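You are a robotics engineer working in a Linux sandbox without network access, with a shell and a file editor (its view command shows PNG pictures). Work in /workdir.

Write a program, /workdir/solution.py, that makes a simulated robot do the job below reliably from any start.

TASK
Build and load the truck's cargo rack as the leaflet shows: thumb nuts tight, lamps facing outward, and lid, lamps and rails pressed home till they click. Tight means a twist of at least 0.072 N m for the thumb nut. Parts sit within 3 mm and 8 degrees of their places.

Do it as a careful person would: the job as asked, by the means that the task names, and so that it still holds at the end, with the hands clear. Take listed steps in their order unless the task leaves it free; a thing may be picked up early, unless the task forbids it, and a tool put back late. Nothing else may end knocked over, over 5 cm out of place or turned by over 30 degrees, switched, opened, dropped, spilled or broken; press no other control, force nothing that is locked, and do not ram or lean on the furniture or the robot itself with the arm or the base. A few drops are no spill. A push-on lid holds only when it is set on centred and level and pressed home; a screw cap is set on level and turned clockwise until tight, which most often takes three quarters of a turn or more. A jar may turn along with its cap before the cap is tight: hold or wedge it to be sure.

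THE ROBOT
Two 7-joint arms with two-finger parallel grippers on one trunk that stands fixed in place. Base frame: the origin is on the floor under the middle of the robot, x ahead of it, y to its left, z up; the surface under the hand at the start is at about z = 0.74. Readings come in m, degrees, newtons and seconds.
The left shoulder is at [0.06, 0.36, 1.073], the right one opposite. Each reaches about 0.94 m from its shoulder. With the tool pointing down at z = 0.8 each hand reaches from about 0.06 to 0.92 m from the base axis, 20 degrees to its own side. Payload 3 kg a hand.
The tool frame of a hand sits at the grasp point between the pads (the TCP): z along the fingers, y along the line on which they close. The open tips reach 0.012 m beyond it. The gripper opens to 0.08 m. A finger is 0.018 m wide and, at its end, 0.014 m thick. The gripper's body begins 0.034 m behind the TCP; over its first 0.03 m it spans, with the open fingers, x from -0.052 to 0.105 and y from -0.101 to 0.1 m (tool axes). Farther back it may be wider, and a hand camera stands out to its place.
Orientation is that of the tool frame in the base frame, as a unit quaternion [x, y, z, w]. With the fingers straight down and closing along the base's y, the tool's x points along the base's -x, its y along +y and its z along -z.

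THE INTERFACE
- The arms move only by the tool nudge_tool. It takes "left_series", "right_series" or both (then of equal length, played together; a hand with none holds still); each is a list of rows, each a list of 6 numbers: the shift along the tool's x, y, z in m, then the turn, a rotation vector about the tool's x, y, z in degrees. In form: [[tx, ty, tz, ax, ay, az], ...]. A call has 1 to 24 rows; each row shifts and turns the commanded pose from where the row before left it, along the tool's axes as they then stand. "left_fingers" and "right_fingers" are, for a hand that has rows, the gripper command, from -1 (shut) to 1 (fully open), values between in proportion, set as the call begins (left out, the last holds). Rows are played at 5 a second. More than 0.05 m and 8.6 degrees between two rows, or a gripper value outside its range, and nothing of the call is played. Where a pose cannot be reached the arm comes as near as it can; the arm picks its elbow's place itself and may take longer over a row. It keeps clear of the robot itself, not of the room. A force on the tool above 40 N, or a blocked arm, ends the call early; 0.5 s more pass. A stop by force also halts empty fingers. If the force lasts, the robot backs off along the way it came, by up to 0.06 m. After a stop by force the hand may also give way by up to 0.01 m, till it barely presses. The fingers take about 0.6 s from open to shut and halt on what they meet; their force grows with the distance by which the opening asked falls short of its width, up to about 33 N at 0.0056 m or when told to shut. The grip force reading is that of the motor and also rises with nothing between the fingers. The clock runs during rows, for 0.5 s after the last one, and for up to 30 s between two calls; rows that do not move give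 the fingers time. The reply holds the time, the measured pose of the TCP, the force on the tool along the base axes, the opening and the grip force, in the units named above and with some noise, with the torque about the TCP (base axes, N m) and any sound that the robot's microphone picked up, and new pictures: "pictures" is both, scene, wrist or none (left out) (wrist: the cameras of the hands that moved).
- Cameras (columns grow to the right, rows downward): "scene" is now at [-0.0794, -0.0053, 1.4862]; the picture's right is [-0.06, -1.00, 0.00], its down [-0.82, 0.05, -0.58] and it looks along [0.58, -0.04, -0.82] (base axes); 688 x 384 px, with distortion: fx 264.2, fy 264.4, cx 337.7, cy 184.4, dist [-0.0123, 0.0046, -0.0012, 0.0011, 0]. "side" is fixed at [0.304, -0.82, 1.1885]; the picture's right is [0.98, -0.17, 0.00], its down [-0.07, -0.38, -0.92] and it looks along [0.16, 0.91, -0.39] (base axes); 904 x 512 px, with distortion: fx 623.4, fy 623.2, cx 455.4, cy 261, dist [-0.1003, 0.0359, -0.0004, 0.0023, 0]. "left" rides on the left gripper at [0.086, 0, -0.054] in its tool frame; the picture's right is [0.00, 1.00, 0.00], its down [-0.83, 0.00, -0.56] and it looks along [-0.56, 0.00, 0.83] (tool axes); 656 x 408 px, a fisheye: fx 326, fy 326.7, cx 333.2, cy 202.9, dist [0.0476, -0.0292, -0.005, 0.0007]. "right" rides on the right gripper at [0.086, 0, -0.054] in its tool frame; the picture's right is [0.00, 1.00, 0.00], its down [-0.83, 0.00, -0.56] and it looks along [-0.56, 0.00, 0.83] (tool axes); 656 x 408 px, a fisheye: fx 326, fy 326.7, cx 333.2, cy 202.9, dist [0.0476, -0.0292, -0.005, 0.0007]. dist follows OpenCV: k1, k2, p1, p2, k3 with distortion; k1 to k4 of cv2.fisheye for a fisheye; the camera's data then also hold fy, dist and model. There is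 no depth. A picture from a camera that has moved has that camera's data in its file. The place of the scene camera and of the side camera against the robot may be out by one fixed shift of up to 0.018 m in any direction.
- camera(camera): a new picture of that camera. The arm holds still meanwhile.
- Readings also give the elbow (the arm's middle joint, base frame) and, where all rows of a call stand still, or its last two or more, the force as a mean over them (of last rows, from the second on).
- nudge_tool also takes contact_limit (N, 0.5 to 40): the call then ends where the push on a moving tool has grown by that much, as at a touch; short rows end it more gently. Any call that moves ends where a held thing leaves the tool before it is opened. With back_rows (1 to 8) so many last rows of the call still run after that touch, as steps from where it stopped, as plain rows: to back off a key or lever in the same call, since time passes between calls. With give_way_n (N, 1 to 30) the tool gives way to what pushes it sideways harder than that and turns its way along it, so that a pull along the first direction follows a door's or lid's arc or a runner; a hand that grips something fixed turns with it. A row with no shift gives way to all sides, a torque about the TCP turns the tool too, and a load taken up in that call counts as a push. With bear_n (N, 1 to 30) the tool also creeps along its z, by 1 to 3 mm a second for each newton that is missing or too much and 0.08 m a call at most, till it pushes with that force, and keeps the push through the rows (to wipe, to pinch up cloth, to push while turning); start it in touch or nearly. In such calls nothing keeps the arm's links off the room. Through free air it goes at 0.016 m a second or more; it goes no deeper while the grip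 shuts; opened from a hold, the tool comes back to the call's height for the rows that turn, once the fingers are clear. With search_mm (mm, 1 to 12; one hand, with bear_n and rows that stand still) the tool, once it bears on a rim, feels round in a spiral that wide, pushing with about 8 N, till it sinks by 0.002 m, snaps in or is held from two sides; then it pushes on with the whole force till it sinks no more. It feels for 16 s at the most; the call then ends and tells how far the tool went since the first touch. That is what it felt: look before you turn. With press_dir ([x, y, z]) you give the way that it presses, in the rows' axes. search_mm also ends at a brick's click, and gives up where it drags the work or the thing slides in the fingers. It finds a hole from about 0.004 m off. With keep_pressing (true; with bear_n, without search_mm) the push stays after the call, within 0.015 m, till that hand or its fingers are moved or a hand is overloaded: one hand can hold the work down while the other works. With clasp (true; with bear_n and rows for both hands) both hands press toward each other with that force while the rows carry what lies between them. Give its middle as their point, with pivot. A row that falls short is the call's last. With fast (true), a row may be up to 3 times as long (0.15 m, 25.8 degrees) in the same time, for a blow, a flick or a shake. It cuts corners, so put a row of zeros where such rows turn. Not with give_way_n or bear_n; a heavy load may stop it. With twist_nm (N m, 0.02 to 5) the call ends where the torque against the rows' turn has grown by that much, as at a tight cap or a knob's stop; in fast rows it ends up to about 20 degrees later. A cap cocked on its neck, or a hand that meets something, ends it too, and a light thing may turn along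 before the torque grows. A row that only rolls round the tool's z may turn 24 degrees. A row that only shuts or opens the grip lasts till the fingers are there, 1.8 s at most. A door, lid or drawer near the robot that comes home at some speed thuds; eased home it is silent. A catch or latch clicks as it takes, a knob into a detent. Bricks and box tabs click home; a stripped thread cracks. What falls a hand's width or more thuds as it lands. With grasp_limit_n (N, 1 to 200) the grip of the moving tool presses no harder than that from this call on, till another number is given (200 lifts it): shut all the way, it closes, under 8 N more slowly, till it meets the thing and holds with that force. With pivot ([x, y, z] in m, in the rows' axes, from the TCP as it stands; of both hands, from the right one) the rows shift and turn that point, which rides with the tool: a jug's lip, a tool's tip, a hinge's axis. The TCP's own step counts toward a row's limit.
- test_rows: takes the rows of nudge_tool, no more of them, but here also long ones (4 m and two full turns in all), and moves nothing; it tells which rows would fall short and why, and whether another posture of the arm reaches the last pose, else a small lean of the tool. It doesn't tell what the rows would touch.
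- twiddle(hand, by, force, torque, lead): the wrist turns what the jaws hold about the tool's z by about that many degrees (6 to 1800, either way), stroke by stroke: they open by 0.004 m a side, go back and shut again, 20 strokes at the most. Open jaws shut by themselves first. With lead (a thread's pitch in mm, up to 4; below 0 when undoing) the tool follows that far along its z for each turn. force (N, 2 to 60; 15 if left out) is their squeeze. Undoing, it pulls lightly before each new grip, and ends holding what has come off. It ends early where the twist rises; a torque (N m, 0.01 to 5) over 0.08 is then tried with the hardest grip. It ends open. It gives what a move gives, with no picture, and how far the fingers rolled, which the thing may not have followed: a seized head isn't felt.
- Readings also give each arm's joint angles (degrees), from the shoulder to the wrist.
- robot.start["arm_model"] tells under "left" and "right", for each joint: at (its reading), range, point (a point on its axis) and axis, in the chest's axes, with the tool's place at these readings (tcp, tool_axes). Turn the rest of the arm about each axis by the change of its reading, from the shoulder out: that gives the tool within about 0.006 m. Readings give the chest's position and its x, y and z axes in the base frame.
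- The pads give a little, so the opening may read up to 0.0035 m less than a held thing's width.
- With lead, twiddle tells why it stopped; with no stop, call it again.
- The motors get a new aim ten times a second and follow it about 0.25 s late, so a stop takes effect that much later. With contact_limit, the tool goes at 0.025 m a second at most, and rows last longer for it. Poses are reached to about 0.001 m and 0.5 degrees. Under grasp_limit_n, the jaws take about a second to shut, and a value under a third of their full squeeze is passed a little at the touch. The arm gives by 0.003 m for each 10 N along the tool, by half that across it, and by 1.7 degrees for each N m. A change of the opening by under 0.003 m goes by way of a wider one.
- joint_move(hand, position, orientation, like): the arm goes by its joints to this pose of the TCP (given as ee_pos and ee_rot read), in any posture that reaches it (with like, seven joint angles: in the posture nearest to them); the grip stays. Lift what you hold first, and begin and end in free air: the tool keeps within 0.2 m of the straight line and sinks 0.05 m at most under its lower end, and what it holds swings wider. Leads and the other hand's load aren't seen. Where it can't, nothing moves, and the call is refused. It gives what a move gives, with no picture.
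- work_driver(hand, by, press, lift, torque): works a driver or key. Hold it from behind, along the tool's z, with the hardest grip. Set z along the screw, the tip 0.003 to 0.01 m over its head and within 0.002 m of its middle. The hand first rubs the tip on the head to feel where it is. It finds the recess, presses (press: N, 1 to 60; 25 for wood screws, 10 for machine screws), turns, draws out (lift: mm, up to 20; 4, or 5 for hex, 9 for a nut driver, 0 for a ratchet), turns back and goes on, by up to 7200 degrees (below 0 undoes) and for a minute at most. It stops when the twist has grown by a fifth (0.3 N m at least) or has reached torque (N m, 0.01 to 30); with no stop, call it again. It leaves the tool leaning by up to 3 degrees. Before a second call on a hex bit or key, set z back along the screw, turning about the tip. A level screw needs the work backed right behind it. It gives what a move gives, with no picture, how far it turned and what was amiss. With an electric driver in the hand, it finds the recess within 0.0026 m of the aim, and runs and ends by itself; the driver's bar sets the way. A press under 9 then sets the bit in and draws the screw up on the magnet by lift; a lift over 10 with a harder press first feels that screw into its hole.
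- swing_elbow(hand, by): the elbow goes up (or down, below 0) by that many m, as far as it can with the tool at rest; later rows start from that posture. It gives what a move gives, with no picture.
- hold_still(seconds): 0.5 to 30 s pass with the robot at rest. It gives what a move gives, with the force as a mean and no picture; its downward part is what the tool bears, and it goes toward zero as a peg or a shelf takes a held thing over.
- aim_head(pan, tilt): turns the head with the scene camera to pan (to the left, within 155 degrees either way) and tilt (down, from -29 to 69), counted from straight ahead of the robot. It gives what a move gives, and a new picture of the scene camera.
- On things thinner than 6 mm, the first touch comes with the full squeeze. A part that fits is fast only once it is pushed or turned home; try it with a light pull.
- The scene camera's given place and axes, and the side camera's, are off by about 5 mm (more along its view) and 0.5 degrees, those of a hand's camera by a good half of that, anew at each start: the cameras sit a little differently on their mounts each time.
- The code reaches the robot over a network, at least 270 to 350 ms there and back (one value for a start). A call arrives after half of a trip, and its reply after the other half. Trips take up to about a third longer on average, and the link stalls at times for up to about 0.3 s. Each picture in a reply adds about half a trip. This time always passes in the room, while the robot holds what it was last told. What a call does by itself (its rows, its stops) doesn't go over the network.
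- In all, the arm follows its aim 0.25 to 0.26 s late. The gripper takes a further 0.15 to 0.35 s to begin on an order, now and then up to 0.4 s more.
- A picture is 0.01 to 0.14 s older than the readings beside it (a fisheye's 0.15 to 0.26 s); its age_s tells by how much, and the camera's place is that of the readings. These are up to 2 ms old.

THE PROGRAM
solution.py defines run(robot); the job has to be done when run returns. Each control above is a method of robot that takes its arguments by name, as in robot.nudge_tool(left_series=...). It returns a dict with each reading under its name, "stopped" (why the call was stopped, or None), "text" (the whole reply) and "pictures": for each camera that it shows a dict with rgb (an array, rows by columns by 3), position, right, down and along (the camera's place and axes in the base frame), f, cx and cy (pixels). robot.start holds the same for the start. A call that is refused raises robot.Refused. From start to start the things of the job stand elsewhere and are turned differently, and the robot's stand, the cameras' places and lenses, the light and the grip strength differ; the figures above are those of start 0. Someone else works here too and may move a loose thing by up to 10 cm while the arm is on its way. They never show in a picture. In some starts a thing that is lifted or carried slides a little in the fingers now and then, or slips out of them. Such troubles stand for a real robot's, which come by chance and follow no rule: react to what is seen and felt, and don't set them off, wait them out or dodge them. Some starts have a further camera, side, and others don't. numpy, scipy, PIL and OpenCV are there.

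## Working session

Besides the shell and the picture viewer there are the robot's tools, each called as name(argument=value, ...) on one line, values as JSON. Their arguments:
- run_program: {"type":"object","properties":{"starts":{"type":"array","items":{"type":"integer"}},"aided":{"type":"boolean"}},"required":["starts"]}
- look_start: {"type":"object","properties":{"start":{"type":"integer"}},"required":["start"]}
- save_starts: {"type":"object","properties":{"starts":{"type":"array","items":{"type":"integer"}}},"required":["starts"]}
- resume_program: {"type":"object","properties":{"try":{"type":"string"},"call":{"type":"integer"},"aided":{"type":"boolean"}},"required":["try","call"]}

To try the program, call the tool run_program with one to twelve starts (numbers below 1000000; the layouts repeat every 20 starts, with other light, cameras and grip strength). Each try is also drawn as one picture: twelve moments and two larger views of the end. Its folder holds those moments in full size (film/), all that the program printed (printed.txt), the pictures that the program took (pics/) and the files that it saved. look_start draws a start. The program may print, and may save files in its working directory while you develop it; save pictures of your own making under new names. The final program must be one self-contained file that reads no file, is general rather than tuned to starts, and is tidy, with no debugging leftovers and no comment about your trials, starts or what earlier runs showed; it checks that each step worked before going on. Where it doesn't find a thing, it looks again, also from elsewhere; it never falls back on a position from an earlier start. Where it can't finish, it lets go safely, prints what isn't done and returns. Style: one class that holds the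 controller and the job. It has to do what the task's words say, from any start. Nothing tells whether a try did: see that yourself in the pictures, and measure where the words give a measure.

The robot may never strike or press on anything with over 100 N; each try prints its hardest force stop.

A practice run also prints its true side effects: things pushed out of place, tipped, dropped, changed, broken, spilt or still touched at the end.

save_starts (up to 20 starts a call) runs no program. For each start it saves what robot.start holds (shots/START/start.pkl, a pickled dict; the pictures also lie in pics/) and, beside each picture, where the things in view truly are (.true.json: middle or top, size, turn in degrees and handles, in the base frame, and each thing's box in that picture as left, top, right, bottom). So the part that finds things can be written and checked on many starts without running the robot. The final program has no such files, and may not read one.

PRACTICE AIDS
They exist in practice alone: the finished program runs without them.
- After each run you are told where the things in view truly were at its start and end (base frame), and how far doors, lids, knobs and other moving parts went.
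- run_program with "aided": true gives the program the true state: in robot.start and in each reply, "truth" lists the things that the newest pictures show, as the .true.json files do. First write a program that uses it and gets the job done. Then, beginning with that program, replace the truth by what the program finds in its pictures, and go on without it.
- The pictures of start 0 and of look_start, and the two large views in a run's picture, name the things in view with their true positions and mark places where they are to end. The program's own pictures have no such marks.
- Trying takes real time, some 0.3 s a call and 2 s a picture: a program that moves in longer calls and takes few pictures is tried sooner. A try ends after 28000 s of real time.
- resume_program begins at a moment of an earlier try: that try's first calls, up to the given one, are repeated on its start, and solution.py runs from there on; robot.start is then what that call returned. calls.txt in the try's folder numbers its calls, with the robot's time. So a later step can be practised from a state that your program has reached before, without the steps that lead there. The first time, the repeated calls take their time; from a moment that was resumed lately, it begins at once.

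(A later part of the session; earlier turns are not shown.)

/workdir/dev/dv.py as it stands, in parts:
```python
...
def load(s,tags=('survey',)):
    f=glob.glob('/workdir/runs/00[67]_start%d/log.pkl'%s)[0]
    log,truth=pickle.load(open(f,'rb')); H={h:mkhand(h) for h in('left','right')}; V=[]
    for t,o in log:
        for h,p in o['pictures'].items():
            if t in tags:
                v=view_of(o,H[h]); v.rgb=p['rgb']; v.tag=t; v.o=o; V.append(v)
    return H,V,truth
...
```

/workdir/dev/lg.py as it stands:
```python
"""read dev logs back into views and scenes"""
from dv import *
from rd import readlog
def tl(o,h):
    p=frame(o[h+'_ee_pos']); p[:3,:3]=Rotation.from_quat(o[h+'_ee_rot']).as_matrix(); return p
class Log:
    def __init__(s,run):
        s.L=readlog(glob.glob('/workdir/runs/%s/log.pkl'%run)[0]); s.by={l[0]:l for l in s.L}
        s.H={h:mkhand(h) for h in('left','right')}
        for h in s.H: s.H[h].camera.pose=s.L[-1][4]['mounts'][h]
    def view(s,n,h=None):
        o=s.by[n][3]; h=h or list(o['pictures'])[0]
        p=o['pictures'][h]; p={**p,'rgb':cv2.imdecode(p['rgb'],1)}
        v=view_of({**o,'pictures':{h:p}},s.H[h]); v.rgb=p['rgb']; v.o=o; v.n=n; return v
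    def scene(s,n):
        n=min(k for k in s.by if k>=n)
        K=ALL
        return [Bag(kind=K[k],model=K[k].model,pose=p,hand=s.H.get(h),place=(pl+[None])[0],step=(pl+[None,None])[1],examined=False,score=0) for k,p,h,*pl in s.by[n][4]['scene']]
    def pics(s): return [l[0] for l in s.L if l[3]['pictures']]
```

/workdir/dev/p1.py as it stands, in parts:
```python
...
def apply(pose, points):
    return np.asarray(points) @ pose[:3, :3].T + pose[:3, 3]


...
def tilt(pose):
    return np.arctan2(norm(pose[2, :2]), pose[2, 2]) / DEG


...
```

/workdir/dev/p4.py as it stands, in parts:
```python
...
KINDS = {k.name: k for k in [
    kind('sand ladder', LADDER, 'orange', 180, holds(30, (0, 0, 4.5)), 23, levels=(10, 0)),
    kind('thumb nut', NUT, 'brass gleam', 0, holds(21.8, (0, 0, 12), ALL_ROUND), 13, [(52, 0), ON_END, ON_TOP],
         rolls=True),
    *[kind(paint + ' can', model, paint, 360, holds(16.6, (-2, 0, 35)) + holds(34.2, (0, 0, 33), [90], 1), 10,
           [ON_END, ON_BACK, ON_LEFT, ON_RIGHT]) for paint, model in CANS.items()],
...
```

```bash
cd /workdir/dev; sed -n 441,900p p5.py
```

```text
        self.find_missing(views)

    def find_missing(self, views):
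        for sort in KINDS.values():
            for _ in range(sum(step[0] is sort for step in STEPS) - sum(t.kind is sort for t in self.scene)):
                self.search(sort, views)

    def forget(self, part):
        self.scene = [t for t in self.scene if t is not part]
        self.done.discard(part.step)

    def vacant(self, sort):
        """The first step for that kind that has no part yet."""
        return min(k for k, step in enumerate(STEPS) if step[0] is sort and all(t.step != k for t in self.scene))

    def ground(self):
        """The cells of the table, lifted onto the broad things that stand there."""
        points, rise = self.obstacles()[len(self.boards):], np.zeros(TABLE.shape[:2])
        np.maximum.at(rise, cells_of(points), points[:, 2] - self.table)
        return self.cells + ndimage.grey_erosion(ndimage.grey_closing(rise, 2), 5)[..., None] * [0, 0, 1]

    def guesses(self, sort, views, tries):
        """Where and how a missing part may rest, on the table, on the deck or in its place; best first."""
        ground, limits = self.ground(), spread(5, (8, 8, 12 * bool(sort.period)))
        found = [part for rest in sort.rests for part in discover(sort, tries, views, self.scene, ground, rest, limits)]
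        goal = self.deck.pose @ STEPS[self.vacant(sort)][1]
        part = new_thing(sort, goal)
        part.score = settle(part, [goal, raised(goal, 5 * MM)], best_views(views, part, 4), self.scene,
                            spread((1, 1, 3), 2), 6)
        return best_first(credible(found, ground) + [part])

    def examine(self, sort, point):
        """Works out from close by whether a missing part is about there, and how it lies; best first."""
        views, ground = self.look_round(point), self.ground()
        found = [part for part in self.guesses(sort, views, 3) if norm(middle_of(part)[:2] - point[:2]) < 0.08]
        if views and not (found and found[0].score > 0.5):
            found = best_first(found + credible([tumbled(sort, point, views, self.scene, ground)], ground))
        note('examine', sort.name, point, *[np.r_[t.score, middle_of(t) * 1000, t.pose[2, :3]] for t in found[:3]])
        return [part for part in found if part.score > 0.27]

    def enter(self, part):
        """Takes a part that has been examined into the scene: as mounted if it has come to sit in its place."""
        step = self.vacant(part.kind)
        part.examined = True
        self.scene.append(part)
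        if is_at(part, self.deck.pose @ STEPS[step][1]):
            self.mount(part, step, STEPS[step][1])
        else:
            part.steady = bed(part, self.table)

    def find_again(self, part):
        """Examines a part where a hand has just left it."""
        self.forget(part)
        self.lost_at = middle_of(part)
        found = self.examine(part.kind, self.lost_at)
        if not found:
            raise Setback('the %s is not where the hand left it' % part.kind.name)
        self.enter(found[0])

    def search(self, sort, views):
        """Examines the places where a missing part seems to be, where a hand last lost a part, and the deck."""
        points = [middle_of(guess) for guess in self.guesses(sort, views, 4) if guess.score > 0.2]
        points = points[:1] + [self.lost_at, self.deck.pose[:3, 3]] + points[1:4]
        found = []
        for k, point in enumerate(points):
            if all(part.score < 0.36 for part in found) and all(norm((point - p)[:2]) > 0.04 for p in points[:k]):
                found += self.examine(sort, point)
        if found:
            self.enter(best_first(found)[0])

    def follow_deck(self, views):
        """The deck stands loose: measures where it is now, and moves what is on it along."""
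        before, load = self.deck.pose, [t for t in self.scene if t.step is not None]
        rack = new_thing(PLATFORM, before)
        rack.model = join(DECK, *[placed(part.model, part.place) for part in load])

        def fitted(start, slack, reaches):
            rack.pose = start
            return fit([(view, rack) for view in views], [(rack, slack * spread((2, 2, 0.1), (0.02, 0.02, 1)))],
                       [t for t in self.scene[1:] if t.step is None], reaches), rack.pose

        results = [fitted(before, 1, reaches) for reaches in ((3, 3, 2, 2), (8, 5, 3, 2, 2))]
        if views and max(share for share, _ in results) < 0.42:
            pivot = views[0].tool[:3, 3] if len(views) == 1 else before[:3, 3]
            results += [fitted(frame(pivot + shift, yaw) @ frame(-pivot) @ before, 3, (14, 10, 6, 3, 2))
                        for shift in np.array([(0, 0, 0), (7, 0, 0), (-7, 0, 0), (0, 7, 0), (0, -7, 0)]) * MM
                        for yaw in range(-16, 17, 4)]
        share, pose = max(results, key=lambda result: result[0])
        note('deck', share, untwist(inv(before) @ pose) / spread(1, 1))
        if share < 0.33:
            raise Setback('the deck is not where it was')
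        self.deck.pose = pose
        for part in load:
            part.pose = pose @ part.place

    def sight(self, part, view):
        """Measures where a loose part lies from close by."""
        before, turn = part.pose, bool(part.kind.period)
        limits = spread((3, 3, 0), (0, 0, 8 * turn)) if tilt(before) < 1 else spread(0.7, 0.5)
        score = settle(part, [before], [view], self.scene, limits, 8)
        if score < 0.45 and not part.examined:
            starts = [before @ frame((x * MM, y * MM, 0), yaw * turn)
                      for x, y, yaw in np.mgrid[-5:6:5, -5:6:5, -12:13:12].reshape(3, -1).T]
            score = settle(part, [part.pose] + starts, [view], self.scene, limits, 8)
        note('look', score, untwist(inv(before) @ part.pose) / spread(1, 1))
        if score < (0.13 if part.examined else 0.33):
            raise Setback('the %s is not where it was' % part.kind.name)

    def sight_held(self, part, view, wide):
        """Measures how a part sits between the pads: as it was gripped, slid down or, with wide, slid along."""
        before, turn = part.gripped, bool(part.kind.period)
        score = settle(part, [before], [view], self.scene, spread((0.5, 0.5, 0.3), (0.4, 0.4, 0.6 * turn)), 4)
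        firm, down = part.pose, -view.tool[2, :3]
        shifts = [down * z for z in (2, 4, 6, 8, 10)]
        if wide:
            shifts += [down * z + [x, 0, 0] for x in (-9, -6, -3, 3, 6, 9) for z in (0, 4)]
        slid = settle(part, [frame(shift * MM) @ before for shift in shifts], [view], self.scene,
                      spread((0.6, 0.6, 2), (1, 1, turn)), 5)
        moved = middle_of(part) - apply(before, part.model.middle)
        note('held', score, untwist(firm @ inv(before)) / spread(1, 1), slid, moved / MM)
        if slid < score + 0.07 or (moved @ down < 2 * MM and not wide):
            part.pose = firm

    def agreement(self, part, views):
        """How well the pictures show a mounted part in its place."""
        pose = part.pose
        score = settle(part, [pose], views, self.scene, spread((0.5, 0.5, 2), (0.2, 0.2, 2)), 6)
        note('check', score, untwist(inv(pose) @ part.pose) / spread(1, 1), part.kind.name)
        part.pose = pose
        return score

    def verify(self, part, views):
        """Makes sure that a part sits in its place, from more sides where the first pictures leave doubt."""
        if self.agreement(part, views) < 0.25:
            views = self.look_round(middle_of(part))
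            self.follow_deck(views)
            if self.agreement(part, views) < 0.15:
                self.forget(part)
                raise Setback('the %s is not in its place' % part.kind.name)

    # ------------------------------------------------------------ handling

    def shut_on(self, way, tool):
        """Feels its way to a pose round a part and shuts the fingers. Returns the part's pose in them."""
        part, hand, grip = way.part, way.hand, way.grip
        if self.feel(hand, tool, 3) and norm((self.tool(hand) - tool)[:3, 3]) > 3 * MM:
            raise self.mishap(hand, tool, 'the hand met something short of the %s' % part.kind.name)
        self.nudge(hand, STILL * 2, 0)
        slip = inv(self.tool(hand)) @ tool
        note('grip', (self.width(hand) - grip.width) / MM, untwist(slip) / spread(1, 1))
        if abs(self.width(hand) + 0.7 * MM - grip.width) > (2.5 * MM if part.steady else 0.6 * grip.width):
            raise self.mishap(hand, tool, 'the fingers did not get the %s' % part.kind.name)
        return frame(slip[:3, 3] * [1, 0, 1]) @ inv(grip.pose)

    def carry(self, part, hand, pose, home):
        """Enters a part as held. Its home is where it is put back if something goes wrong."""
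        part.hand, part.width, part.pose, part.gripped, part.home = hand, self.width(hand), pose, pose, home

    def pick(self, way):
        part, hand, grip = way.part, way.hand, way.grip
        part.doubtful = True
        tool = part.pose @ grip.onset
        self.sight(part, self.travel(hand, self.aloft(tool), opening=grip.opening, look=True))
        tool = part.pose @ grip.onset
        view = self.move(hand, raised(tool, max(self.table + 0.075 - tool[2, 3], 0.03)), look=True)
        if self.agreement(part, [view]) < (0.1 if part.examined else 0.2) * part.steady:
            raise Setback('the %s has moved' % part.kind.name)
        pose = self.shut_on(way, tool)
        if over_deck(self.deck, middle_of(part)) and self.feel(hand, raised(tool, 0.015), 2.5):
            raise self.mishap(hand, tool, 'the %s is caught on the deck' % part.kind.name)
        self.carry(part, hand, pose, tool @ inv(grip.pose))

    def back_off(self, hand):
        """Opens the fingers a little and draws them back along their length."""
        self.nudge(hand, STILL * 2, max(self.width(hand), hand.grip.opening))
        self.move(hand, hand.aim @ frame((0, 0, -0.07)))

    def hand_over(self, way):
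        part, giver, taker = way.part, way.helper.hand, way.hand
        giver.grip, taker.grip = way.helper.grip, way.grip
        self.sight_held(part, self.move(giver, self.aloft(giver.aim), look=True), wide=False)
        self.travel(giver, way.offer)
        tool = self.tool(giver) @ part.pose @ way.grip.pose
        self.move(taker, *(tool @ frame((0, 0, -back)) for back in (0.12, 0.035)), opening=way.grip.opening)
        try:
            pose = self.shut_on(way, tool)
        except Setback:
            self.back_off(taker)
            raise
        self.carry(part, taker, pose, frame((*apply(part.home, part.model.middle)[:2], self.table), heading(part.home)))
        self.back_off(giver)

    def take(self, way):
        note('PART', way.part.kind.name, way.hand.name, way.cost, way.part.pose[:3, 3], np.r_[tilt(way.part.pose), 180 - tilt(way.part.pose @ (way.helper or way).grip.pose), 180 - tilt(way.goal @ way.grip.pose)])
        note('way', 'relay' if way.helper else 'alone', 'steady' if way.part.steady else 'unsteady', 'to', way.goal[:3, 3], tilt(way.goal), 'w', (way.helper or way).grip.width / MM, (way.helper or way).grip.pose[:3, 3] / MM) if way.part.examined or not over_deck(self.deck, way.goal[:3, 3]) else 0
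        self.pick(way.helper or way)
        if way.helper:
            self.hand_over(way)

    def let_go(self, part, pose, by):
        hand, part.hand, part.pose = part.hand, None, pose
        self.nudge(hand, STILL * 2, self.width(hand) + by)

    def set_down(self, part, goal):
        hand, tool = part.hand, goal @ inv(part.pose)
        self.travel(hand, raised(tool, 0.025))
        self.feel(hand, raised(tool, -0.003), 2.5)
        self.let_go(part, goal, 10 * MM)
        self.move(hand, self.aloft(hand.aim))

    def put_back(self, part):
        """Sets a held part down where it came from, or on an open spot if the hand can't do that."""
        way = Bag(part=part, hand=part.hand, grip=Bag(pose=inv(part.pose), width=part.width), effort=0)
        goals = [(part.home, -CLASH / 3)] + self.open_spots(part, [resting(part.model, part.home)])
        self.set_down(part, getattr(self.plan(part, [way], goals), 'goal', part.home))

    def set_aside(self, way):
        self.take(way)
        self.set_down(way.part, way.goal)
        self.find_again(way.part)

    def drag(self, way):
        """Bears lightly on a part with the shut fingers and draws it over the table."""
        part, hand = way.part, way.hand
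        note('DRAG', part.kind.name, hand.name, way.effort, way.shift / MM, way.tool[:3, 3], 180 - tilt(way.tool))
        part.doubtful = True
        self.travel(hand, raised(way.tool, 0.015), opening=0)
        self.feel(hand, raised(way.tool, -0.004), 2)
        poses = between(hand, hand.aim, frame(way.shift) @ hand.aim, np.linspace(0, 1, 19))
        self.nudge(hand, STILL * 4 + rows_of(poses), bear_n=3, press_dir=(-hand.aim[2, :3]).tolist())
        self.move(hand, self.aloft(hand.aim))
        self.mishap(hand, way.tool, 'no drag is done twice')
        part.pose = frame(way.shift) @ part.pose
        self.find_again(part)

    def mount(self, part, step, place):
        part.pose, part.step, part.place, part.doubtful = self.deck.pose @ place, step, place, False

    def insert(self, part, place):
        """Brings a held part down into its place on the deck, and presses it in if it is to click."""
        hand, sort, clicks = part.hand, part.kind, self.clicks
        entry = sort.entry - 5 * MM * np.isclose(place[2, 3], 27 * MM)

        def seat(x=0, y=0):
            return self.deck.pose @ frame((x * MM, y * MM, 0)) @ place @ inv(part.pose)

        def height():
            note('at', untwist(inv(seat()) @ self.tool(hand)) / spread(1, 1), self.clicks - clicks)
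            if abs(self.width(hand) - part.width) > 3 * MM:
                raise Setback('the %s has left the fingers' % sort.name)
            return self.tool(hand)[2, 3] - seat()[2, 3]

        view = self.travel(hand, raised(seat(), entry + 0.014), look=True)
        for attempt, shift in enumerate([(0, 0)] * 3 + [(1.5, 0), (-1.5, 0), (0, 1.5), (0, -1.5)]):
            self.follow_deck([view])
            self.sight_held(part, view, wide=attempt == 2)
            self.move(hand, raised(seat(*shift), entry + 0.004))
            self.push(hand, 6, entry)
            for force in (16, 26):
                stuck = self.clicks <= clicks if sort.click else 5.5 * MM < height() < entry - 3 * MM
                if stuck:
                    self.push(hand, force)
            self.relax(hand)
            if height() < entry - 3 * MM or self.clicks > clicks:
                return
            view = self.move(hand, raised(seat(), entry + 0.014), look=True)
        raise self.mishap(hand, seat(), 'the %s does not go into its place' % sort.name)

    def choose(self, sort, place):
        """The way to bring a part of a kind to a place. One that has strayed or stands close to the places goes
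        first. One that can't be brought as it lies is first set aside, dragged clear or rid of its neighbour."""
        def haste(way):
            places = [(self.deck.pose @ at)[:3, 3] for other, at in STEPS if other is sort]
            gap = norm(places - way.part.pose[:3, 3], axis=1).min()
            return min(way.cost, 2 * CLASH) + 200 * min(0.08, gap) - 3 * CLASH * way.part.examined

        def remedies(direct, may_drag):
            part = direct.part
            aside = direct if direct.effort <= CLASH else self.plan_aside(part)
            yield aside
            if part.examined and may_drag:
                yield self.plan_drag(part)
            for other in sorted(self.loose(), key=lambda t: norm(middle_of(t) - middle_of(part)))[1:4]:
                if norm(middle_of(other) - middle_of(part)) < 0.11:
                    yield self.plan_aside(other)

        for attempt in range(10):
            parts = [t for t in self.loose() if t.kind is sort]
            if not parts:
                raise Setback('no %s is in sight' % sort.name)
            direct = min((self.plan_mounting(part, place) for part in parts), key=haste)
            ways = [direct]
            for way in remedies(direct, attempt < 4):
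                ways.append(way)
                if way.effort <= CLASH:
                    break
            else:
                way = min(ways[:2], key=lambda way: way.effort)
            if way.cost == np.inf:
                break
            if hasattr(way, 'shift'):
                self.drag(way)
            elif self.rehearse(way):
                if way is direct:
                    return way
                self.set_aside(way)
        raise Setback('no hand can take the %s as it lies' % sort.name)

    def fetch(self, step):
        """Brings a part of the right kind to the place of a step."""
        way = self.choose(*STEPS[step])
        part, place = way.part, inv(self.deck.pose) @ way.goal
        self.take(way)
        self.insert(part, place)
        self.let_go(part, way.goal, 4.7 * MM)
        self.mount(part, step, place)
        view = self.move(way.hand, self.aloft(way.hand.aim), look=True)
        self.follow_deck([view])
        self.verify(part, [view])

    def screw(self, nut):
        """Turns a nut down its stud stroke by stroke, till it resists a measured twist in two grips."""
        width = nut.kind.holds[0].width
        seat = apply(nut.pose, [0, 0, 17.5 * MM])
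        hand, yaws = self.sweep(seat, width + 7 * MM)
        if len(yaws) < 4:
            raise Setback('no hand has room to turn the nut')
        note('sweep', hand.name, yaws[0], yaws[-1])

        def grip_pose(yaw):
            return frame(seat + [0, 0, max(THREAD - nut.rolled * LEAD, 0)], yaw) @ DOWN

        firm = 0
        self.travel(hand, raised(grip_pose(yaws[-1]), 0.025), opening=width + 7 * MM)
        self.feel(hand, grip_pose(yaws[-1]), 4)
        while firm < 2:
            self.nudge(hand, STILL * 2, 0)
            if abs(self.width(hand) - width) > 3 * MM or nut.rolled > 3600:
                raise Setback('the nut does not tighten')
            step = 3 if firm else 20 if (nut.rolled + np.ptp(yaws)) * LEAD < THREAD else 7
            turn = min(np.ptp(yaws), 24 * step)
            stopped = self.nudge(hand, roll(turn, step), twist_nm=0.1, bear_n=8)['stopped']
            tight = stopped and all(self.nudge(hand, roll(24, 2), twist_nm=FIRM_TWIST)['stopped'] for _ in range(2))
            yaw = tool_yaw(hand, hand.aim)[0]
            nut.rolled, firm = nut.rolled + yaws[-1] - yaw, firm + 1 if tight else 0
            self.nudge(hand, STILL * 2, width + 7 * MM)
            if firm < 2:
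                self.nudge(hand, rows_of([hand.aim, grip_pose(yaw)]) + roll(yaw - yaws[-1], 23))
        note('screwed', nut.rolled)
        self.follow_deck([self.move(hand, self.aloft(hand.aim), look=True)])

    def press(self, part):
        """Presses on top of a mounted part with the shut fingers."""
        top = part.pose @ frame((0, 0, part.model.corners[:, 2].max() + 12 * MM))
        boxes, points = hand_boxes(0, 0), self.obstacles(but=part)
        hand, tool = min(((hand, top @ frame(yaw=yaw) @ DOWN) for hand in self.hands for yaw in range(0, 360, 45)),
                         key=lambda way: self.effort(*way, boxes, points))
        note('press', part.kind.name)
        self.travel(hand, raised(tool, 0.012), opening=0)
        self.push(hand, 25, 0.012)
        self.relax(hand)
        self.follow_deck([self.move(hand, self.aloft(hand.aim), look=True)])

    def press_home(self):
        """Each part that clicks has to have been heard to; presses them, newest first, while a click is missing."""
        parts = sorted((t for t in self.scene if t.step is not None and t.kind.click), key=lambda t: -t.step)
        for part in parts[:1] + parts:
            if self.clicks < len(parts):
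                self.press(part)
        if self.clicks < len(parts):
            self.silent.append(parts[0].kind.name)
        self.clicks = len(parts)

    def withdraw(self):
        """Sets down what a hand still holds, lets go, and lifts the hands clear."""
        for hand in self.hands:
            for part in [t for t in self.scene if t.hand is hand]:
                self.lost_at = hand.aim[:3, 3]
                if self.width(hand) > 2 * MM:
                    self.put_back(part)
                self.forget(part)
            if not hand.parked:
                self.nudge(hand, STILL * 2, self.width(hand) + 6 * MM)
                self.park(hand)

    # ------------------------------------------------------------ the leaflet

    def carry_out(self, step):
        if all(t.step != step for t in self.scene):
            self.fetch(step)
        for part in self.scene:
            if part.step == step and part.kind.name == 'thumb nut':
                self.screw(part)
        self.press_home()
        self.done.add(step)

    def inspect(self):
        """Looks the finished rack over, but for the parts that others cover and hold."""
        views = self.look_round(self.deck.pose[:3, 3])
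        self.follow_deck(views)
        for part in [t for t in self.scene if t.step is not None and t.kind.name not in ('sand ladder', 'cool box')]:
            self.verify(part, views)
        self.inspected = True

    def left_to_do(self):
        return [step for step in range(len(STEPS)) if step not in self.done]

    def advance(self):
        if self.left_to_do():
            self.carry_out(self.left_to_do()[0])
        else:
            self.inspect()

    def persist(self, action):
        """Does something; after a setback, takes the hands back, looks at the table anew and tries again."""
        for attempt in range(TRIES):
            try:
                if attempt:
                    self.withdraw()
                    if self.deck:
                        self.take_stock_again()
                action()
                return True
            except Setback as setback:
                print('Setback: %s.' % setback)
                note('SETBACK', setback)
        return False

    def build(self):
        going = self.persist(self.take_stock)
        for _ in range(len(STEPS) + TRIES):
            going = going and self.persist(self.advance) and not self.inspected
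        self.persist(self.withdraw)
        if self.silent:
            print('Pressed hard, but not heard to click: %s.' % ', '.join(self.silent))
        if self.left_to_do():
            print('Not done: %s.' % ', '.join(STEPS[step][0].name for step in self.left_to_do()))
        else:
            print('The rack is built and loaded%s.' % ('' if self.inspected else ', but has not passed the last look'))


def run(robot):
    RackBuilder(robot).build()
```

```bash
cd /workdir/dev; ls /tmp/exr/a | wc -l; python3 - <<'E'
import pickle,glob
fs=sorted(glob.glob('/tmp/exr/a/*.pkl'))
k,tr,pt,line,H,t=pickle.load(open(fs[0],'rb'))
print(k,tr,pt,line,len(H),t)
E
cat tset.py | head -70
```

```text
37
lamp None [ 0.687 -0.21   0.753]       ## examine lamp [0.687 -0.21 0.753] [0.532 680 -199 754 1 -0.01 0.03] 2 11.364455461502075
"""collect examine events into /tmp/ex_*.pkl"""
from lg import *
import re
def extras(L):
    V=[L.view(n,h) for n in range(1,7) for h in('left','right')]; sc=L.scene(8); table=sc[0].pose[2,3]; cells=table_top(V,table)[0]; out=[]
    names=[t.kind.name for t in sc]
    if 'rail holder' not in names:
        for nm in('sand ladder','rail'):
            a,b=[t.pose for t in sc if t.kind.name==nm]; out.append((nm+' holder',frame(np.r_[(a+b)[:2,3]/2,table],heading(a))))
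    for nm in ('lamp holder','tray'):
        if nm not in names:
            K=FIXTURES[nm]; out+=[(nm,t.pose) for t in discover(K,3,V,sc,TABLE+[0,0,table],K.rests[0],spread((5,5,0),(0,0,15)))[:1] if t.score>0.3]
    return out,cells.astype(np.float32)
for run in [r for a in sys.argv[1:] for r in sorted(glob.glob('/workdir/runs/'+a))]:
    name=run.split('/')[-1]; lines=open(run+'/trace.txt').read().split('\n'); seen=[]; n=0
    if not any('## examine' in l for l in lines): continue
    L=Log(name); H,cells=extras(L)
    for l in lines:
        if l[:1].isdigit(): n=int(l.split()[0])
        if '## PART' in l: seen=[s for s in seen if 0]if 0 else seen
        if '## examine' in l:
            kind_=l.split('examine ')[1].split(' [')[0]; pt=np.array([float(x) for x in l.split('[')[1].split(']')[0].split()])
            ns=[m for m in L.pics() if m<=n][-3:]
            if n-ns[0]>6: continue
            V=[L.view(m) for m in ns]; tr=[t for m in ns for t in L.by[m][3].get('truth',[])]
            tr=[t for t in tr if MODELS.get(t['name']) is KINDS[kind_].model and norm(np.array(t['centre'][:2])-pt[:2])<0.08]
            tr=min(tr,key=lambda t:norm(np.array(t['centre'][:2])-pt[:2])) if tr else None
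            key=(kind_,tr and (tuple(tr['centre']),tr['tilt']),pt)
            if any(k==kind_ and t==key[1] and norm(p[:2]-pt[:2])<0.02 for k,t,p in seen) and not name.startswith('021'): continue
            seen.append(key)
            for v in V: del v.o
            sc=[(k,p,pl,st) for k,p,h,pl,st in L.by[n][4]['scene']]
            pickle.dump(dict(kind=kind_,point=pt,views=V,scene=sc,holders=H,cells=cells,truth=tr,line=l),open('/tmp/ex/%s_%03d.pkl'%(name,n),'wb'))
            print(name,n,kind_,tr and (tr['centre'],tr['foot_top_z'],tr['tilt']),l.split(']',1)[1][:45],flush=True)
```

```bash
cd /workdir/dev; cat > exan.py <<'E'
"""exan.py TAG: top hypothesis against truth"""
from fk import *
rows=[]
for f in sorted(glob.glob('/tmp/exr/%s/*.pkl'%sys.argv[1])):
    k,tr,pt,line,H,t=pickle.load(open(f,'rb')); m=KINDS[k].model; n=f.split('/')[-1][:-4]
    if not H: rows.append((n,k,'none' if tr is None else 'MISS',0,'')); continue
    def err(pose):
        c=apply(pose,m.corners); lo,hi=c.min(0),c.max(0); mid=apply(pose,m.middle)
        return norm(mid-tr['centre'])*1000, abs(tilt(pose)-tr['tilt'])
    s,pose,sk=H[0]
    if tr is None: rows.append((n,k,'notruth',s,'%s tilt %.0f sunk %.1f'%(np.round(apply(pose,m.middle)*1000),tilt(pose),sk*1000))); continue
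    d,a=err(pose); ok=d<5 and a<15
    alt=[(round(s2,2),)+tuple(np.round(err(p2))) for s2,p2,_ in H[1:3]]
    rows.append((n,k,'ok' if ok else 'WRONG',s,'d %.1f da %.0f (true tilt %.0f z %.3f) sunk %.1f t %.0f %s'%(d,a,tr['tilt'],tr['centre'][2],sk*1000,t,'' if ok else alt)))
import collections
print(collections.Counter(r[2] for r in rows))
for st in ('WRONG','MISS','notruth'):
    for r in sorted([r for r in rows if r[2]==st],key=lambda r:(r[1],-r[3])):
        if st!='notruth' or len(sys.argv)>2: print(r[0],r[1],r[2],'%.2f'%r[3],r[4])
for k in KINDS:
    print(k,'ok:',sorted(round(r[3],2) for r in rows if r[1]==k and r[2]=='ok'),'| notruth:',sorted(round(r[3],2) for r in rows if r[1]==k and r[2]=='notruth'))
E
sleep 560; ls /tmp/exr/a | wc -l
```

```text
175
```

```bash
cd /workdir/dev; sleep 110; ls /tmp/exr/a | wc -l; export OMP_NUM_THREADS=1 OPENBLAS_NUM_THREADS=1; python3 exan.py a | cut -c1-330
```

```text
201
Counter({'ok': 139, 'notruth': 53, 'WRONG': 8, 'none': 1})
017_start23_243 green can WRONG 0.32 d 6.2 da 24 (true tilt 79 z 0.767) sunk 1.0 t 21 [(np.float64(0.32), np.float64(5.0), np.float64(7.0)), (np.float64(0.23), np.float64(3.0), np.float64(11.0))]
019_start66_275 lamp WRONG 0.57 d 51.8 da 1 (true tilt 0 z 0.757) sunk 0.3 t 8 []
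017_start48_343 lamp WRONG 0.45 d 49.5 da 1 (true tilt 0 z 0.771) sunk -0.5 t 21 [(np.float64(0.44), np.float64(49.0), np.float64(1.0)), (np.float64(0.37), np.float64(44.0), np.float64(47.0))]
017_start47_056 sand ladder WRONG 0.64 d 0.5 da 156 (true tilt 168 z 0.753) sunk 0.2 t 1 []
017_start47_069 sand ladder WRONG 0.57 d 0.9 da 179 (true tilt 180 z 0.742) sunk 0.3 t 1 []
017_start47_041 sand ladder WRONG 0.56 d 0.7 da 178 (true tilt 179 z 0.766) sunk -9.0 t 3 [(np.float64(0.42), np.float64(60.0), np.float64(179.0)), (np.float64(0.27), np.float64(60.0), np.float64(179.0))]
020_start69_052 thumb nut WRONG 0.37 d 4.2 da 24 (true tilt 141 z 0.770) sunk 0.0 t 11 [(np.float64(0.37), np.float64(6.0), np.float64(104.0)), (np.float64(0.35), np.float64(8.0), np.float64(123.0))]
017_start21_253 tool chest WRONG 0.51 d 1.3 da 89 (true tilt 52 z 0.769) sunk -1.0 t 17 [(np.float64(0.29), np.float64(1.0), np.float64(42.0)), (np.float64(0.25), np.float64(3.0), np.float64(37.0))]
sand ladder ok: [np.float64(0.55), np.float64(0.59), np.float64(0.65), np.float64(0.75), np.float64(0.76)] | notruth: []
thumb nut ok: [np.float64(0.43), np.float64(0.48), np.float64(0.49), np.float64(0.5), np.float64(0.53), np.float64(0.54), np.float64(0.55), np.float64(0.56), np.float64(0.57), np.float64(0.57), np.float64(0.58), np.float64(0.59), np.float64(0.59), np.float64(0.61), np.float64(0.62), np.float64(0.62), np.float64(0.62), np.float64
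blue can ok: [np.float64(0.57), np.float64(0.59), np.float64(0.61), np.float64(0.62), np.float64(0.64)] | notruth: [np.float64(0.48), np.float64(0.56), np.float64(0.58)]
green can ok: [np.float64(0.34), np.float64(0.37), np.float64(0.46), np.float64(0.49), np.float64(0.5), np.float64(0.53), np.float64(0.54), np.float64(0.55), np.float64(0.55), np.float64(0.55), np.float64(0.56), np.float64(0.6), np.float64(0.61)] | notruth: [np.float64(0.57)]
red can ok: [np.float64(0.44), np.float64(0.51), np.float64(0.52), np.float64(0.57), np.float64(0.58), np.float64(0.58), np.float64(0.59), np.float64(0.59), np.float64(0.6), np.float64(0.6), np.float64(0.61), np.float64(0.61), np.float64(0.62), np.float64(0.63), np.float64(0.64), np.float64(0.65)] | notruth: []
cool box ok: [np.float64(0.35), np.float64(0.38), np.float64(0.38), np.float64(0.48), np.float64(0.5), np.float64(0.5), np.float64(0.51)] | notruth: [np.float64(-0.18), np.float64(-0.12), np.float64(-0.08), np.float64(0.37), np.float64(0.41), np.float64(0.41), np.float64(0.47)]
lid ok: [np.float64(0.65), np.float64(0.67), np.float64(0.69), np.float64(0.7), np.float64(0.73), np.float64(0.73), np.float64(0.73), np.float64(0.74), np.float64(0.75), np.float64(0.75), np.float64(0.76)] | notruth: []
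gas bottle ok: [np.float64(0.45), np.float64(0.46), np.float64(0.46), np.float64(0.47), np.float64(0.48), np.float64(0.48), np.float64(0.49), np.float64(0.51), np.float64(0.52)] | notruth: [np.float64(-0.18), np.float64(-0.14), np.float64(-0.13), np.float64(-0.0), np.float64(0.02), np.float64(0.05), np.float64(0.08)]
extinguisher ok: [np.float64(0.47), np.float64(0.5), np.float64(0.52), np.float64(0.53), np.float64(0.54), np.float64(0.56), np.float64(0.56), np.float64(0.59), np.float64(0.59), np.float64(0.64)] | notruth: [np.float64(0.54)]
rail ok: [] | notruth: [np.float64(0.38), np.float64(0.42), np.float64(0.47), np.float64(0.48)]
lamp ok: [np.float64(0.37), np.float64(0.49), np.float64(0.5), np.float64(0.52), np.float64(0.53), np.float64(0.54), np.float64(0.54), np.float64(0.56), np.float64(0.56), np.float64(0.56), np.float64(0.56), np.float64(0.58), np.float64(0.58), np.float64(0.58), np.float64(0.61), np.float64(0.61)] | notruth: [np.float64(0.43), np.
tool chest ok: [np.float64(0.3), np.float64(0.32), np.float64(0.35), np.float64(0.36), np.float64(0.36), np.float64(0.36), np.float64(0.44), np.float64(0.47), np.float64(0.49), np.float64(0.51), np.float64(0.51), np.float64(0.51), np.float64(0.53), np.float64(0.53), np.float64(0.54)] | notruth: [np.float64(-0.18), np.float64(-0.
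```

```bash
cd /workdir/dev; export OMP_NUM_THREADS=1 OPENBLAS_NUM_THREADS=1; sed -i 's/round(r\[3\],2)/float(round(r[3],2))/g' exan.py; python3 exan.py a 1 | grep notruth | cut -c1-260
```

```text
Counter({'ok': 139, 'notruth': 53, 'WRONG': 8, 'none': 1})
017_start22_647 blue can notruth 0.58 [483.  17. 764.] tilt 1 sunk -0.1
017_start22_631 blue can notruth 0.56 [735. 255. 748.] tilt 91 sunk 0.5
017_start22_613 blue can notruth 0.48 [537.  62. 767.] tilt 105 sunk -1.3
017_start22_731 cool box notruth 0.47 [543. 324. 755.] tilt 0 sunk 0.8
017_start22_715 cool box notruth 0.41 [539. -28. 778.] tilt 0 sunk -8.8
017_start20_234 cool box notruth 0.41 [ 423. -106.  768.] tilt 28 sunk -0.6
017_start22_709 cool box notruth 0.37 [539. -28. 778.] tilt 1 sunk -9.0
017_start47_254 cool box notruth -0.08 [557.  78. 770.] tilt 1 sunk -0.4
017_start47_251 cool box notruth -0.12 [557.  79. 773.] tilt 1 sunk -3.4
017_start20_238 cool box notruth -0.18 [404.  64. 773.] tilt 3 sunk -2.8
017_start22_793 extinguisher notruth 0.54 [ 740. -193.  764.] tilt 0 sunk -0.3
020_start69_319 gas bottle notruth 0.08 [463. -67. 767.] tilt 163 sunk 50.4
020_start69_217 gas bottle notruth 0.05 [489. 418. 754.] tilt 89 sunk -0.6
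020_start69_214 gas bottle notruth 0.02 [577. 418. 755.] tilt 97 sunk -0.4
020_start69_200 gas bottle notruth -0.00 [473. 306. 753.] tilt 89 sunk 0.7
020_start69_204 gas bottle notruth -0.13 [ 339. -118.  786.] tilt 136 sunk -10.9
020_start69_211 gas bottle notruth -0.14 [591. 374. 751.] tilt 95 sunk 3.1
020_start69_207 gas bottle notruth -0.18 [ 457. -120.  779.] tilt 2 sunk -1.1
021_start85_181 green can notruth 0.57 [488. 270. 748.] tilt 90 sunk 0.2
019_start75_317 lamp notruth 0.61 [ 431. -291.  757.] tilt 1 sunk -0.2
016_start46_325 lamp notruth 0.56 [ 403. -331.  758.] tilt 1 sunk -0.5
017_start22_850 lamp notruth 0.56 [ 758. -314.  747.] tilt 91 sunk 0.6
017_start20_680 lamp notruth 0.55 [ 613. -121.  757.] tilt 0 sunk -0.2
017_start22_889 lamp notruth 0.55 [ 495. -306.  747.] tilt 90 sunk 0.5
016_start46_010 lamp notruth 0.51 [ 680. -199.  754.] tilt 89 sunk -1.7
020_start60_292 lamp notruth 0.51 [ 611. -129.  747.] tilt 91 sunk -0.3
021_start86_010 lamp notruth 0.51 [ 680. -199.  753.] tilt 89 sunk -0.3
019_start66_010 lamp notruth 0.48 [ 680. -199.  753.] tilt 89 sunk 0.2
020_start69_599 lamp notruth 0.43 [ 418. -224.  749.] tilt 71 sunk -1.3
020_start67_593 rail notruth 0.48 [783.  70. 745.] tilt 90 sunk -1.1
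017_start23_656 rail notruth 0.47 [601. 103. 765.] tilt 0 sunk -1.6
016_start59_310 rail notruth 0.42 [710.  11. 765.] tilt 1 sunk -0.9
017_start23_628 rail notruth 0.38 [557. 104. 764.] tilt 1 sunk -1.2
021_start82_047 thumb nut notruth 0.64 [477. 279. 748.] tilt 1 sunk 0.6
021_start87_048 thumb nut notruth 0.64 [593. 227. 748.] tilt 0 sunk -0.0
017_start22_116 thumb nut notruth 0.56 [510. 204. 748.] tilt 178 sunk 0.2
016_start54_022 thumb nut notruth 0.23 [531. 396. 757.] tilt 145 sunk -1.3
016_start54_010 thumb nut notruth 0.19 [425. 469. 753.] tilt 175 sunk -1.9
016_start54_019 thumb nut notruth 0.09 [474. 402. 806.] tilt 44 sunk -53.2
016_start54_016 thumb nut notruth -0.16 [422. -52. 763.] tilt 63 sunk 2.8
016_start54_013 thumb nut notruth -0.21 [466.  65. 760.] tilt 51 sunk 4.8
021_start82_244 tool chest notruth 0.52 [600. -15. 768.] tilt 161 sunk -0.2
021_start82_260 tool chest notruth 0.48 [ 480. -164.  751.] tilt 90 sunk 0.5
021_start81_240 tool chest notruth 0.47 [ 280. -193.  753.] tilt 0 sunk -0.6
021_start82_287 tool chest notruth 0.46 [ 478. -165.  753.] tilt 0 sunk 0.1
021_start82_406 tool chest notruth 0.32 [ 474. -161.  762.] tilt 90 sunk 0.3
021_start82_383 tool chest notruth 0.31 [ 474. -161.  762.] tilt 90 sunk 0.3
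021_start82_300 tool chest notruth 0.28 [ 474. -161.  762.] tilt 90 sunk 0.5
021_start82_343 tool chest notruth 0.26 [ 474. -161.  762.] tilt 90 sunk 0.4
021_start82_360 tool chest notruth 0.11 [ 473. -161.  765.] tilt 104 sunk -0.7
021_start82_386 tool chest notruth -0.03 [585.  20. 767.] tilt 157 sunk 1.1
021_start82_347 tool chest notruth -0.11 [589.  22. 764.] tilt 174 sunk 2.8
021_start82_364 tool chest notruth -0.18 [630. -38. 765.] tilt 11 sunk 6.4
sand ladder ok: [0.55, 0.59, 0.65, 0.75, 0.76] | notruth: []
thumb nut ok: [0.43, 0.48, 0.49, 0.5, 0.53, 0.54, 0.55, 0.56, 0.57, 0.57, 0.58, 0.59, 0.59, 0.61, 0.62, 0.62, 0.62, 0.62, 0.63, 0.63, 0.63, 0.63, 0.63, 0.63, 0.63, 0.63, 0.64, 0.64, 0.64, 0.64, 0.64, 0.66] | notruth: [-0.21, -0.16, 0.09, 0.19, 0.23, 0.56, 0.64
blue can ok: [0.57, 0.59, 0.61, 0.62, 0.64] | notruth: [0.48, 0.56, 0.58]
green can ok: [0.34, 0.37, 0.46, 0.49, 0.5, 0.53, 0.54, 0.55, 0.55, 0.55, 0.56, 0.6, 0.61] | notruth: [0.57]
red can ok: [0.44, 0.51, 0.52, 0.57, 0.58, 0.58, 0.59, 0.59, 0.6, 0.6, 0.61, 0.61, 0.62, 0.63, 0.64, 0.65] | notruth: []
cool box ok: [0.35, 0.38, 0.38, 0.48, 0.5, 0.5, 0.51] | notruth: [-0.18, -0.12, -0.08, 0.37, 0.41, 0.41, 0.47]
lid ok: [0.65, 0.67, 0.69, 0.7, 0.73, 0.73, 0.73, 0.74, 0.75, 0.75, 0.76] | notruth: []
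gas bottle ok: [0.45, 0.46, 0.46, 0.47, 0.48, 0.48, 0.49, 0.51, 0.52] | notruth: [-0.18, -0.14, -0.13, -0.0, 0.02, 0.05, 0.08]
extinguisher ok: [0.47, 0.5, 0.52, 0.53, 0.54, 0.56, 0.56, 0.59, 0.59, 0.64] | notruth: [0.54]
rail ok: [] | notruth: [0.38, 0.42, 0.47, 0.48]
lamp ok: [0.37, 0.49, 0.5, 0.52, 0.53, 0.54, 0.54, 0.56, 0.56, 0.56, 0.56, 0.58, 0.58, 0.58, 0.61, 0.61] | notruth: [0.43, 0.48, 0.51, 0.51, 0.51, 0.55, 0.55, 0.56, 0.56, 0.61]
tool chest ok: [0.3, 0.32, 0.35, 0.36, 0.36, 0.36, 0.44, 0.47, 0.49, 0.51, 0.51, 0.51, 0.53, 0.53, 0.54] | notruth: [-0.18, -0.11, -0.03, 0.11, 0.26, 0.28, 0.31, 0.32, 0.46, 0.47, 0.48, 0.52]
```

```bash
cd /workdir/dev; sed -i 's/return \[part for part in found if part.score > 0.27\]/return [part for part in found if part.score > 0.24]/' p5.py; for f in wrap.py which.py x0.py x6.py lg.py fk.py sm.py; do echo "=== $f"; cat $f; done; ls x*.py; ls ../runs | tail -22
```

```text
=== wrap.py


# ======== dev wrapper
import pickle, time, traceback, os
LOG = []; LINES = []; JOB = [None]; T0 = time.time()
def fmt(a):
    if isinstance(a, (float, np.floating)): return '%.4g' % a
    if isinstance(a, np.ndarray): return '[' + ' '.join('%.3g' % x if abs(x) > 0.095 or x == 0 else '%.2f' % x for x in a.ravel()) + ']'
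    return str(a)
def note(*a):
    LINES.append('      ## ' + ' '.join(fmt(x) for x in a)); open('trace.txt', 'a').write(LINES[-1] + '\n')
def state():
    j = JOB[0]
    return dict(mounts={h.name: h.camera.pose for h in j.hands}, table=j.table,
                scene=[(t.kind.name, t.pose, t.hand.name if t.hand else None, t.place, t.step) for t in j.scene])
class Spy:
    def __init__(s, robot): s.r = robot; s.start = robot.start; s.Refused = robot.Refused; s.n = 0; s.f = open('log.pkl', 'wb')
    def __getattr__(s, name):
        def call(**kw):
            st = state(); s.n += 1
            o = getattr(s.r, name)(**kw)
            hs = [h for h in ('left', 'right') if h + '_series' in kw or kw.get('hand') == h]; h = hs[0] if hs else 'left'
            known = set(s.start) | {'stopped', 'left_mean force', 'right_mean force'}
            extra = [l.replace('the force on the tool changed by as much as was asked; the commanded pose now lies on the row\'s line, as far along as the tool got', 'CONTACT') for l in o['text'].split('\n') if l.split(':')[0] not in known and 'joints allow' not in l]
            opt = {k: (len(v) if 'series' in k else np.round(v, 2).tolist() if not isinstance(v, (str, bool)) else v) for k, v in kw.items() if v is not False and not (k == 'pictures' and v == 'none')}
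            line = '%d t%.0f/%.0f %s %s' % (s.n, o.get('time', 0), time.time() - T0, name[:5], ' '.join('%s=%s' % (k.replace('_series', '').replace('left_', '').replace('right_', '')[:7], v) for k, v in opt.items()))
            if h + '_ee_pos' in o:
                line += ' -> %s F%s M%s w%.1f q3,7=%s' % (np.round(np.array(o[h + '_ee_pos']) * 1000, 1).tolist(), o.get(h + '_mean force', o[h + '_ft_force']), o[h + '_moment'], o[h + '_gripper_width'] * 1000, [round(o[h + '_joint angles'][k]) for k in (2, 6)])
            open('trace.txt', 'a').write(line.replace(', ', ',') + (' | ' + ' | '.join(extra) if extra else '') + '\n')
            pics = {c: {**p, 'rgb': cv2.imencode('.png', p['rgb'])[1]} for c, p in o['pictures'].items()}
            pickle.dump((s.n, name, kw, {**o, 'pictures': pics}, st), s.f); s.f.flush()
            return o
        return call
def run(robot):
    spy = Spy(robot); job = JOB[0] = RackBuilder(spy)
    try:
        DEV(job, robot)
    except Exception:
        print(traceback.format_exc()[-700:])
    pickle.dump((spy.n + 1, 'end', {}, {'pictures': {}}, state()), spy.f); spy.f.close()
=== which.py
def WHICH(robot):
    T = {0: (0.6218, 0.6374), 1: (0.6686, 0.4539), 2: (0.5021, 0.4587), 3: (0.5247, 0.4838), 4: (0.5999, 0.5411), 5: (0.4812, 0.652), 6: (0.6142, 0.5371), 7: (0.5973, 0.6482), 8: (0.5936, 0.5829), 9: (0.482, 0.4765), 10: (0.4961, 0.6318), 11: (0.5716, 0.4386), 12: (0.5514, 0.5325), 13: (0.6477, 0.5582), 14: (0.4813, 0.4671), 15: (0.6219, 0.5444), 16: (0.5461, 0.5283), 17: (0.6388, 0.4744), 18: (0.6081, 0.5462), 19: (0.478, 0.5588)}
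    return min(T, key=lambda s: abs(T[s][0] - robot.start["left_ee_pos"][0]) + abs(T[s][1] - robot.start["right_ee_pos"][0]))
=== x0.py
def DEV(job, robot):
    job.build()
=== x6.py
SALT = 0
def DEV(job, robot):
    """practice harness: lets every third part fall once on its way"""
    k = WHICH(robot); rng = np.random.default_rng(k + 100 * SALT)
    todo = set(DROPS(k)); insert = job.insert
    def dropping(part, place):
        step = job.left_to_do()[0]
        if step not in todo: return insert(part, place)
        todo.discard(step); hand = part.hand
        goal = raised(job.deck.pose @ place @ inv(part.pose), part.kind.entry + 0.014)
        up, over = job.aloft(hand.aim), job.aloft(goal); f = rng.uniform(*SPAN)
        a = between(hand, up, over, [np.clip(f, 0, 1)])[0]
        if f < 0: a = raised(a, f * 0.3 * (up[2, 3] - hand.aim[2, 3]) / 0.3)
        if f > 1: a = raised(a, (1 - f) * (over[2, 3] - goal[2, 3]) * 3)
        job.move(hand, *([a] if f < 0 else [up, a] if f <= 1 else [up, over, a]))
        to = over if f >= 0 else up
        b = between(hand, a, to, [min(1, 0.1 / (norm((to - a)[:3, 3]) + 1e-3), 50 / (abs(tool_yaw(hand, a)[0] - tool_yaw(hand, to)[0]) + 1))])[0]
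        note('DROP', part.kind.name, f, a[:3, 3])
        job.nudge(hand, rows_of(between(hand, a, b, np.linspace(0, 1, 5))), job.width(hand) + 2 * MM, fast=True)
        job.nudge(hand, STILL * 2, 0)
        raise Setback('dropped on purpose')
    job.insert = dropping
    if not SCREW: job.screw = lambda nut: None
    job.persist(job.take_stock)
    for step in range(len(STEPS)):
        if not job.persist(job.advance):
            note('GIVEUP', STEPS[step][0].name); job.persist(job.withdraw); job.done.add(step)
            if all(t.step != step for t in job.scene):
                ghost = new_thing(STEPS[step][0], np.eye(4)); job.mount(ghost, step, frame((0, 0, -0.2))); job.scene.append(ghost); job.clicks += ghost.kind.click
    job.persist(job.withdraw)
def DROPS(k): return [s for s in range(18) if (s + k) % 4 == 0]
SPAN = (-0.4, 0.9)
SCREW = False
=== lg.py
"""read dev logs back into views and scenes"""
from dv import *
from rd import readlog
def tl(o,h):
    p=frame(o[h+'_ee_pos']); p[:3,:3]=Rotation.from_quat(o[h+'_ee_rot']).as_matrix(); return p
class Log:
    def __init__(s,run):
        s.L=readlog(glob.glob('/workdir/runs/%s/log.pkl'%run)[0]); s.by={l[0]:l for l in s.L}
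        s.H={h:mkhand(h) for h in('left','right')}
        for h in s.H: s.H[h].camera.pose=s.L[-1][4]['mounts'][h]
    def view(s,n,h=None):
        o=s.by[n][3]; h=h or list(o['pictures'])[0]
        p=o['pictures'][h]; p={**p,'rgb':cv2.imdecode(p['rgb'],1)}
        v=view_of({**o,'pictures':{h:p}},s.H[h]); v.rgb=p['rgb']; v.o=o; v.n=n; return v
    def scene(s,n):
        n=min(k for k in s.by if k>=n)
        K=ALL
        return [Bag(kind=K[k],model=K[k].model,pose=p,hand=s.H.get(h),place=(pl+[None])[0],step=(pl+[None,None])[1],examined=False,score=0) for k,p,h,*pl in s.by[n][4]['scene']]
    def pics(s): return [l[0] for l in s.L if l[3]['pictures']]
=== fk.py
"""offline job from the survey of a logged run (cached)"""
from lg import *
import os
def note(*a): pass
RUNS={}
for f in sorted(glob.glob('/workdir/runs/01[2-7]_start*/log.pkl'))+sorted(glob.glob('/workdir/runs/008_start*/log.pkl')):
    r=f.split('/')[-2]
    if r!='015_start10': RUNS.setdefault(int(r.split('start')[1])%20,r)
def mkjob(lay,fresh=False):
    run=RUNS[lay]; st=pickle.load(open('/workdir/shots/%d/start.pkl'%lay,'rb')); f='/tmp/job_%d.pkl'%lay
    class R:
        start=st; Refused=KeyError; n=0
        def nudge_tool(s,**kw):
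            s.n+=1; o=L.by[s.n][3]
            return {**o,'pictures':{h:{**p,'rgb':cv2.imdecode(p['rgb'],1)} for h,p in o['pictures'].items()}}
    RackBuilder.take_stock.__globals__['note']=note
    job=RackBuilder(R())
    if fresh or not os.path.exists(f):
        L=Log(run); job.find_missing=lambda v:None; job.take_stock()
        pickle.dump((job.table,job.boards,job.bare,job.cells,[(t.kind.name,t.pose,t.score) for t in job.scene]),open(f,'wb'))
    job.table,job.boards,job.bare,job.cells,sc=pickle.load(open(f,'rb')); job.scene=[new_thing(ALL[k],p) for k,p,s in sc]; job.deck=job.scene[0]; job.area=among(job.scene)
    return job
if __name__=='__main__':
    for lay in map(int,sys.argv[1:]):
        t=time.time(); job=mkjob(lay,True); print(lay,RUNS[lay],len(job.scene),[t.kind.name for t in job.scene if 'holder' in t.kind.name],'%.0f s'%(time.time()-t),flush=True)
=== sm.py
"""one line per part from trace.txt;  sm.py [-q] RUN...   (-q: only lines with something unusual)"""
import sys,re,glob
def nums(s): return [float(x) for x in re.findall(r'-?\d+\.?\d*(?:e-?\d+)?',s)]
def v(a,idx): return ','.join('%.1f'%a[i] for i in idx)
Q='-q' in sys.argv
for f in [f for run in sys.argv[1:] if run[0]!='-' for f in sorted(glob.glob('/workdir/runs/%s/trace.txt'%run))]:
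    out=['== '+f.split('/')[-2]]; n=0; sb=0; fin=[]
    for l in open(f):
        l=l.strip()
        if not l.startswith('##'):
            n=int(l.split()[0])
            for w in ('thud','pop','crack'):
                if 'heard' in l and w in l.split('heard')[1]: out[-1]+=' '+w.upper()
            continue
        k,*r=l[3:].split(' ',1); r=r[0] if r else ''; a=nums(r)
        if k=='PART':
            m=re.match(r'(.*) (left|right) (\S+)',r); out.append('%3d %-6s %s c%.0f'%(n+1,m[1].split()[-1][:6] if 'can' not in m[1] else m[1][:5],m[2][0],float(m[3]))+(' TILT%.0f'%a[-3] if a[-3]>1 else '')+(' lean%.0f>%.0f'%(a[-2],a[-1]) if abs(a[-2])+abs(a[-1])>1 else ''))
        elif k=='look': out[-1]+=' L%.2f'%a[0]+('(%s)'%v(a,(1,2,6)) if max(abs(a[1]),abs(a[2]),abs(a[6])/3)>2 else '')
        elif k=='grip': out[-1]+=' G%.1f'%a[0]+('(%s)'%v(a,(1,2,3)) if max(map(abs,a[1:4]))>2 else '')
        elif k=='deck': out[-1]+=' D%.2f'%a[0]+('(%s)'%v(a,(1,2,6)) if max(abs(a[1]),abs(a[2]),abs(a[6])*2)>2 else '')
        elif k=='held': out[-1]+=' H%.2f'%a[0]+(' SLID%.2f(%s)'%(a[7],v(a,(8,9,10))) if a[7]>a[0]+0.05 else '')
        elif k=='at':
            s=' @%s%s'%(v(a,(0,1,2)),'*'*int(a[6]))
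            if not out[-1].endswith(s): out[-1]+=s
        elif k=='check':
            if ' C0' in out[-1][-30:] or ' C-' in out[-1][-30:] or fin or out[-1].count(' D')>=3 and 'rail' in out[-1] and ' C' in out[-1]: fin.append('%s %.2f'%(r.split(']')[1].split()[-1][:4],a[0]))
            else: out[-1]+=' C%.2f'%a[0]+('(%s)'%v(a,(1,2,3,6)) if max(abs(a[1]),abs(a[2]),abs(a[3]),abs(a[6])/2)>2 else '')
        elif k=='screwed': out[-1]+=' S'+r
        elif k=='SETBACK':
            out[-1]+=' !!%d %s'%(n,r[:60]); sb+=1
            if sb>50: break
        elif k in('known','found','sweep'): pass
        elif k in('guess','examine'): out.append('      %d %s %s'%(n,k.upper(),r))
        else: out[-1]+=' %s:%s'%(k.upper(),r[:100])
    if Q: out=[o for i,o in enumerate(out) if i==0 or re.search('!!|SLID|POP|THUD|CRACK|GUESS|EXAMINE|TILT|PRESS| c[2-9]\\d|[LHCD]0\\.[012]',o) or o.count(' H')>1]
    print('\n'.join(out)+('\n   final: '+', '.join(fin) if fin else ''))
x0.py
x1.py
x2.py
x3.py
x4.py
x5.py
x6.py
x7.py
019_start68
019_start70
019_start75
019_start76
020_start60
020_start61
020_start62
020_start67
020_start69
020_start71
020_start72
020_start78
021_start81
021_start82
021_start83
021_start84
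021_start85
021_start86
021_start87
021_start88
021_start89
021_start90
```

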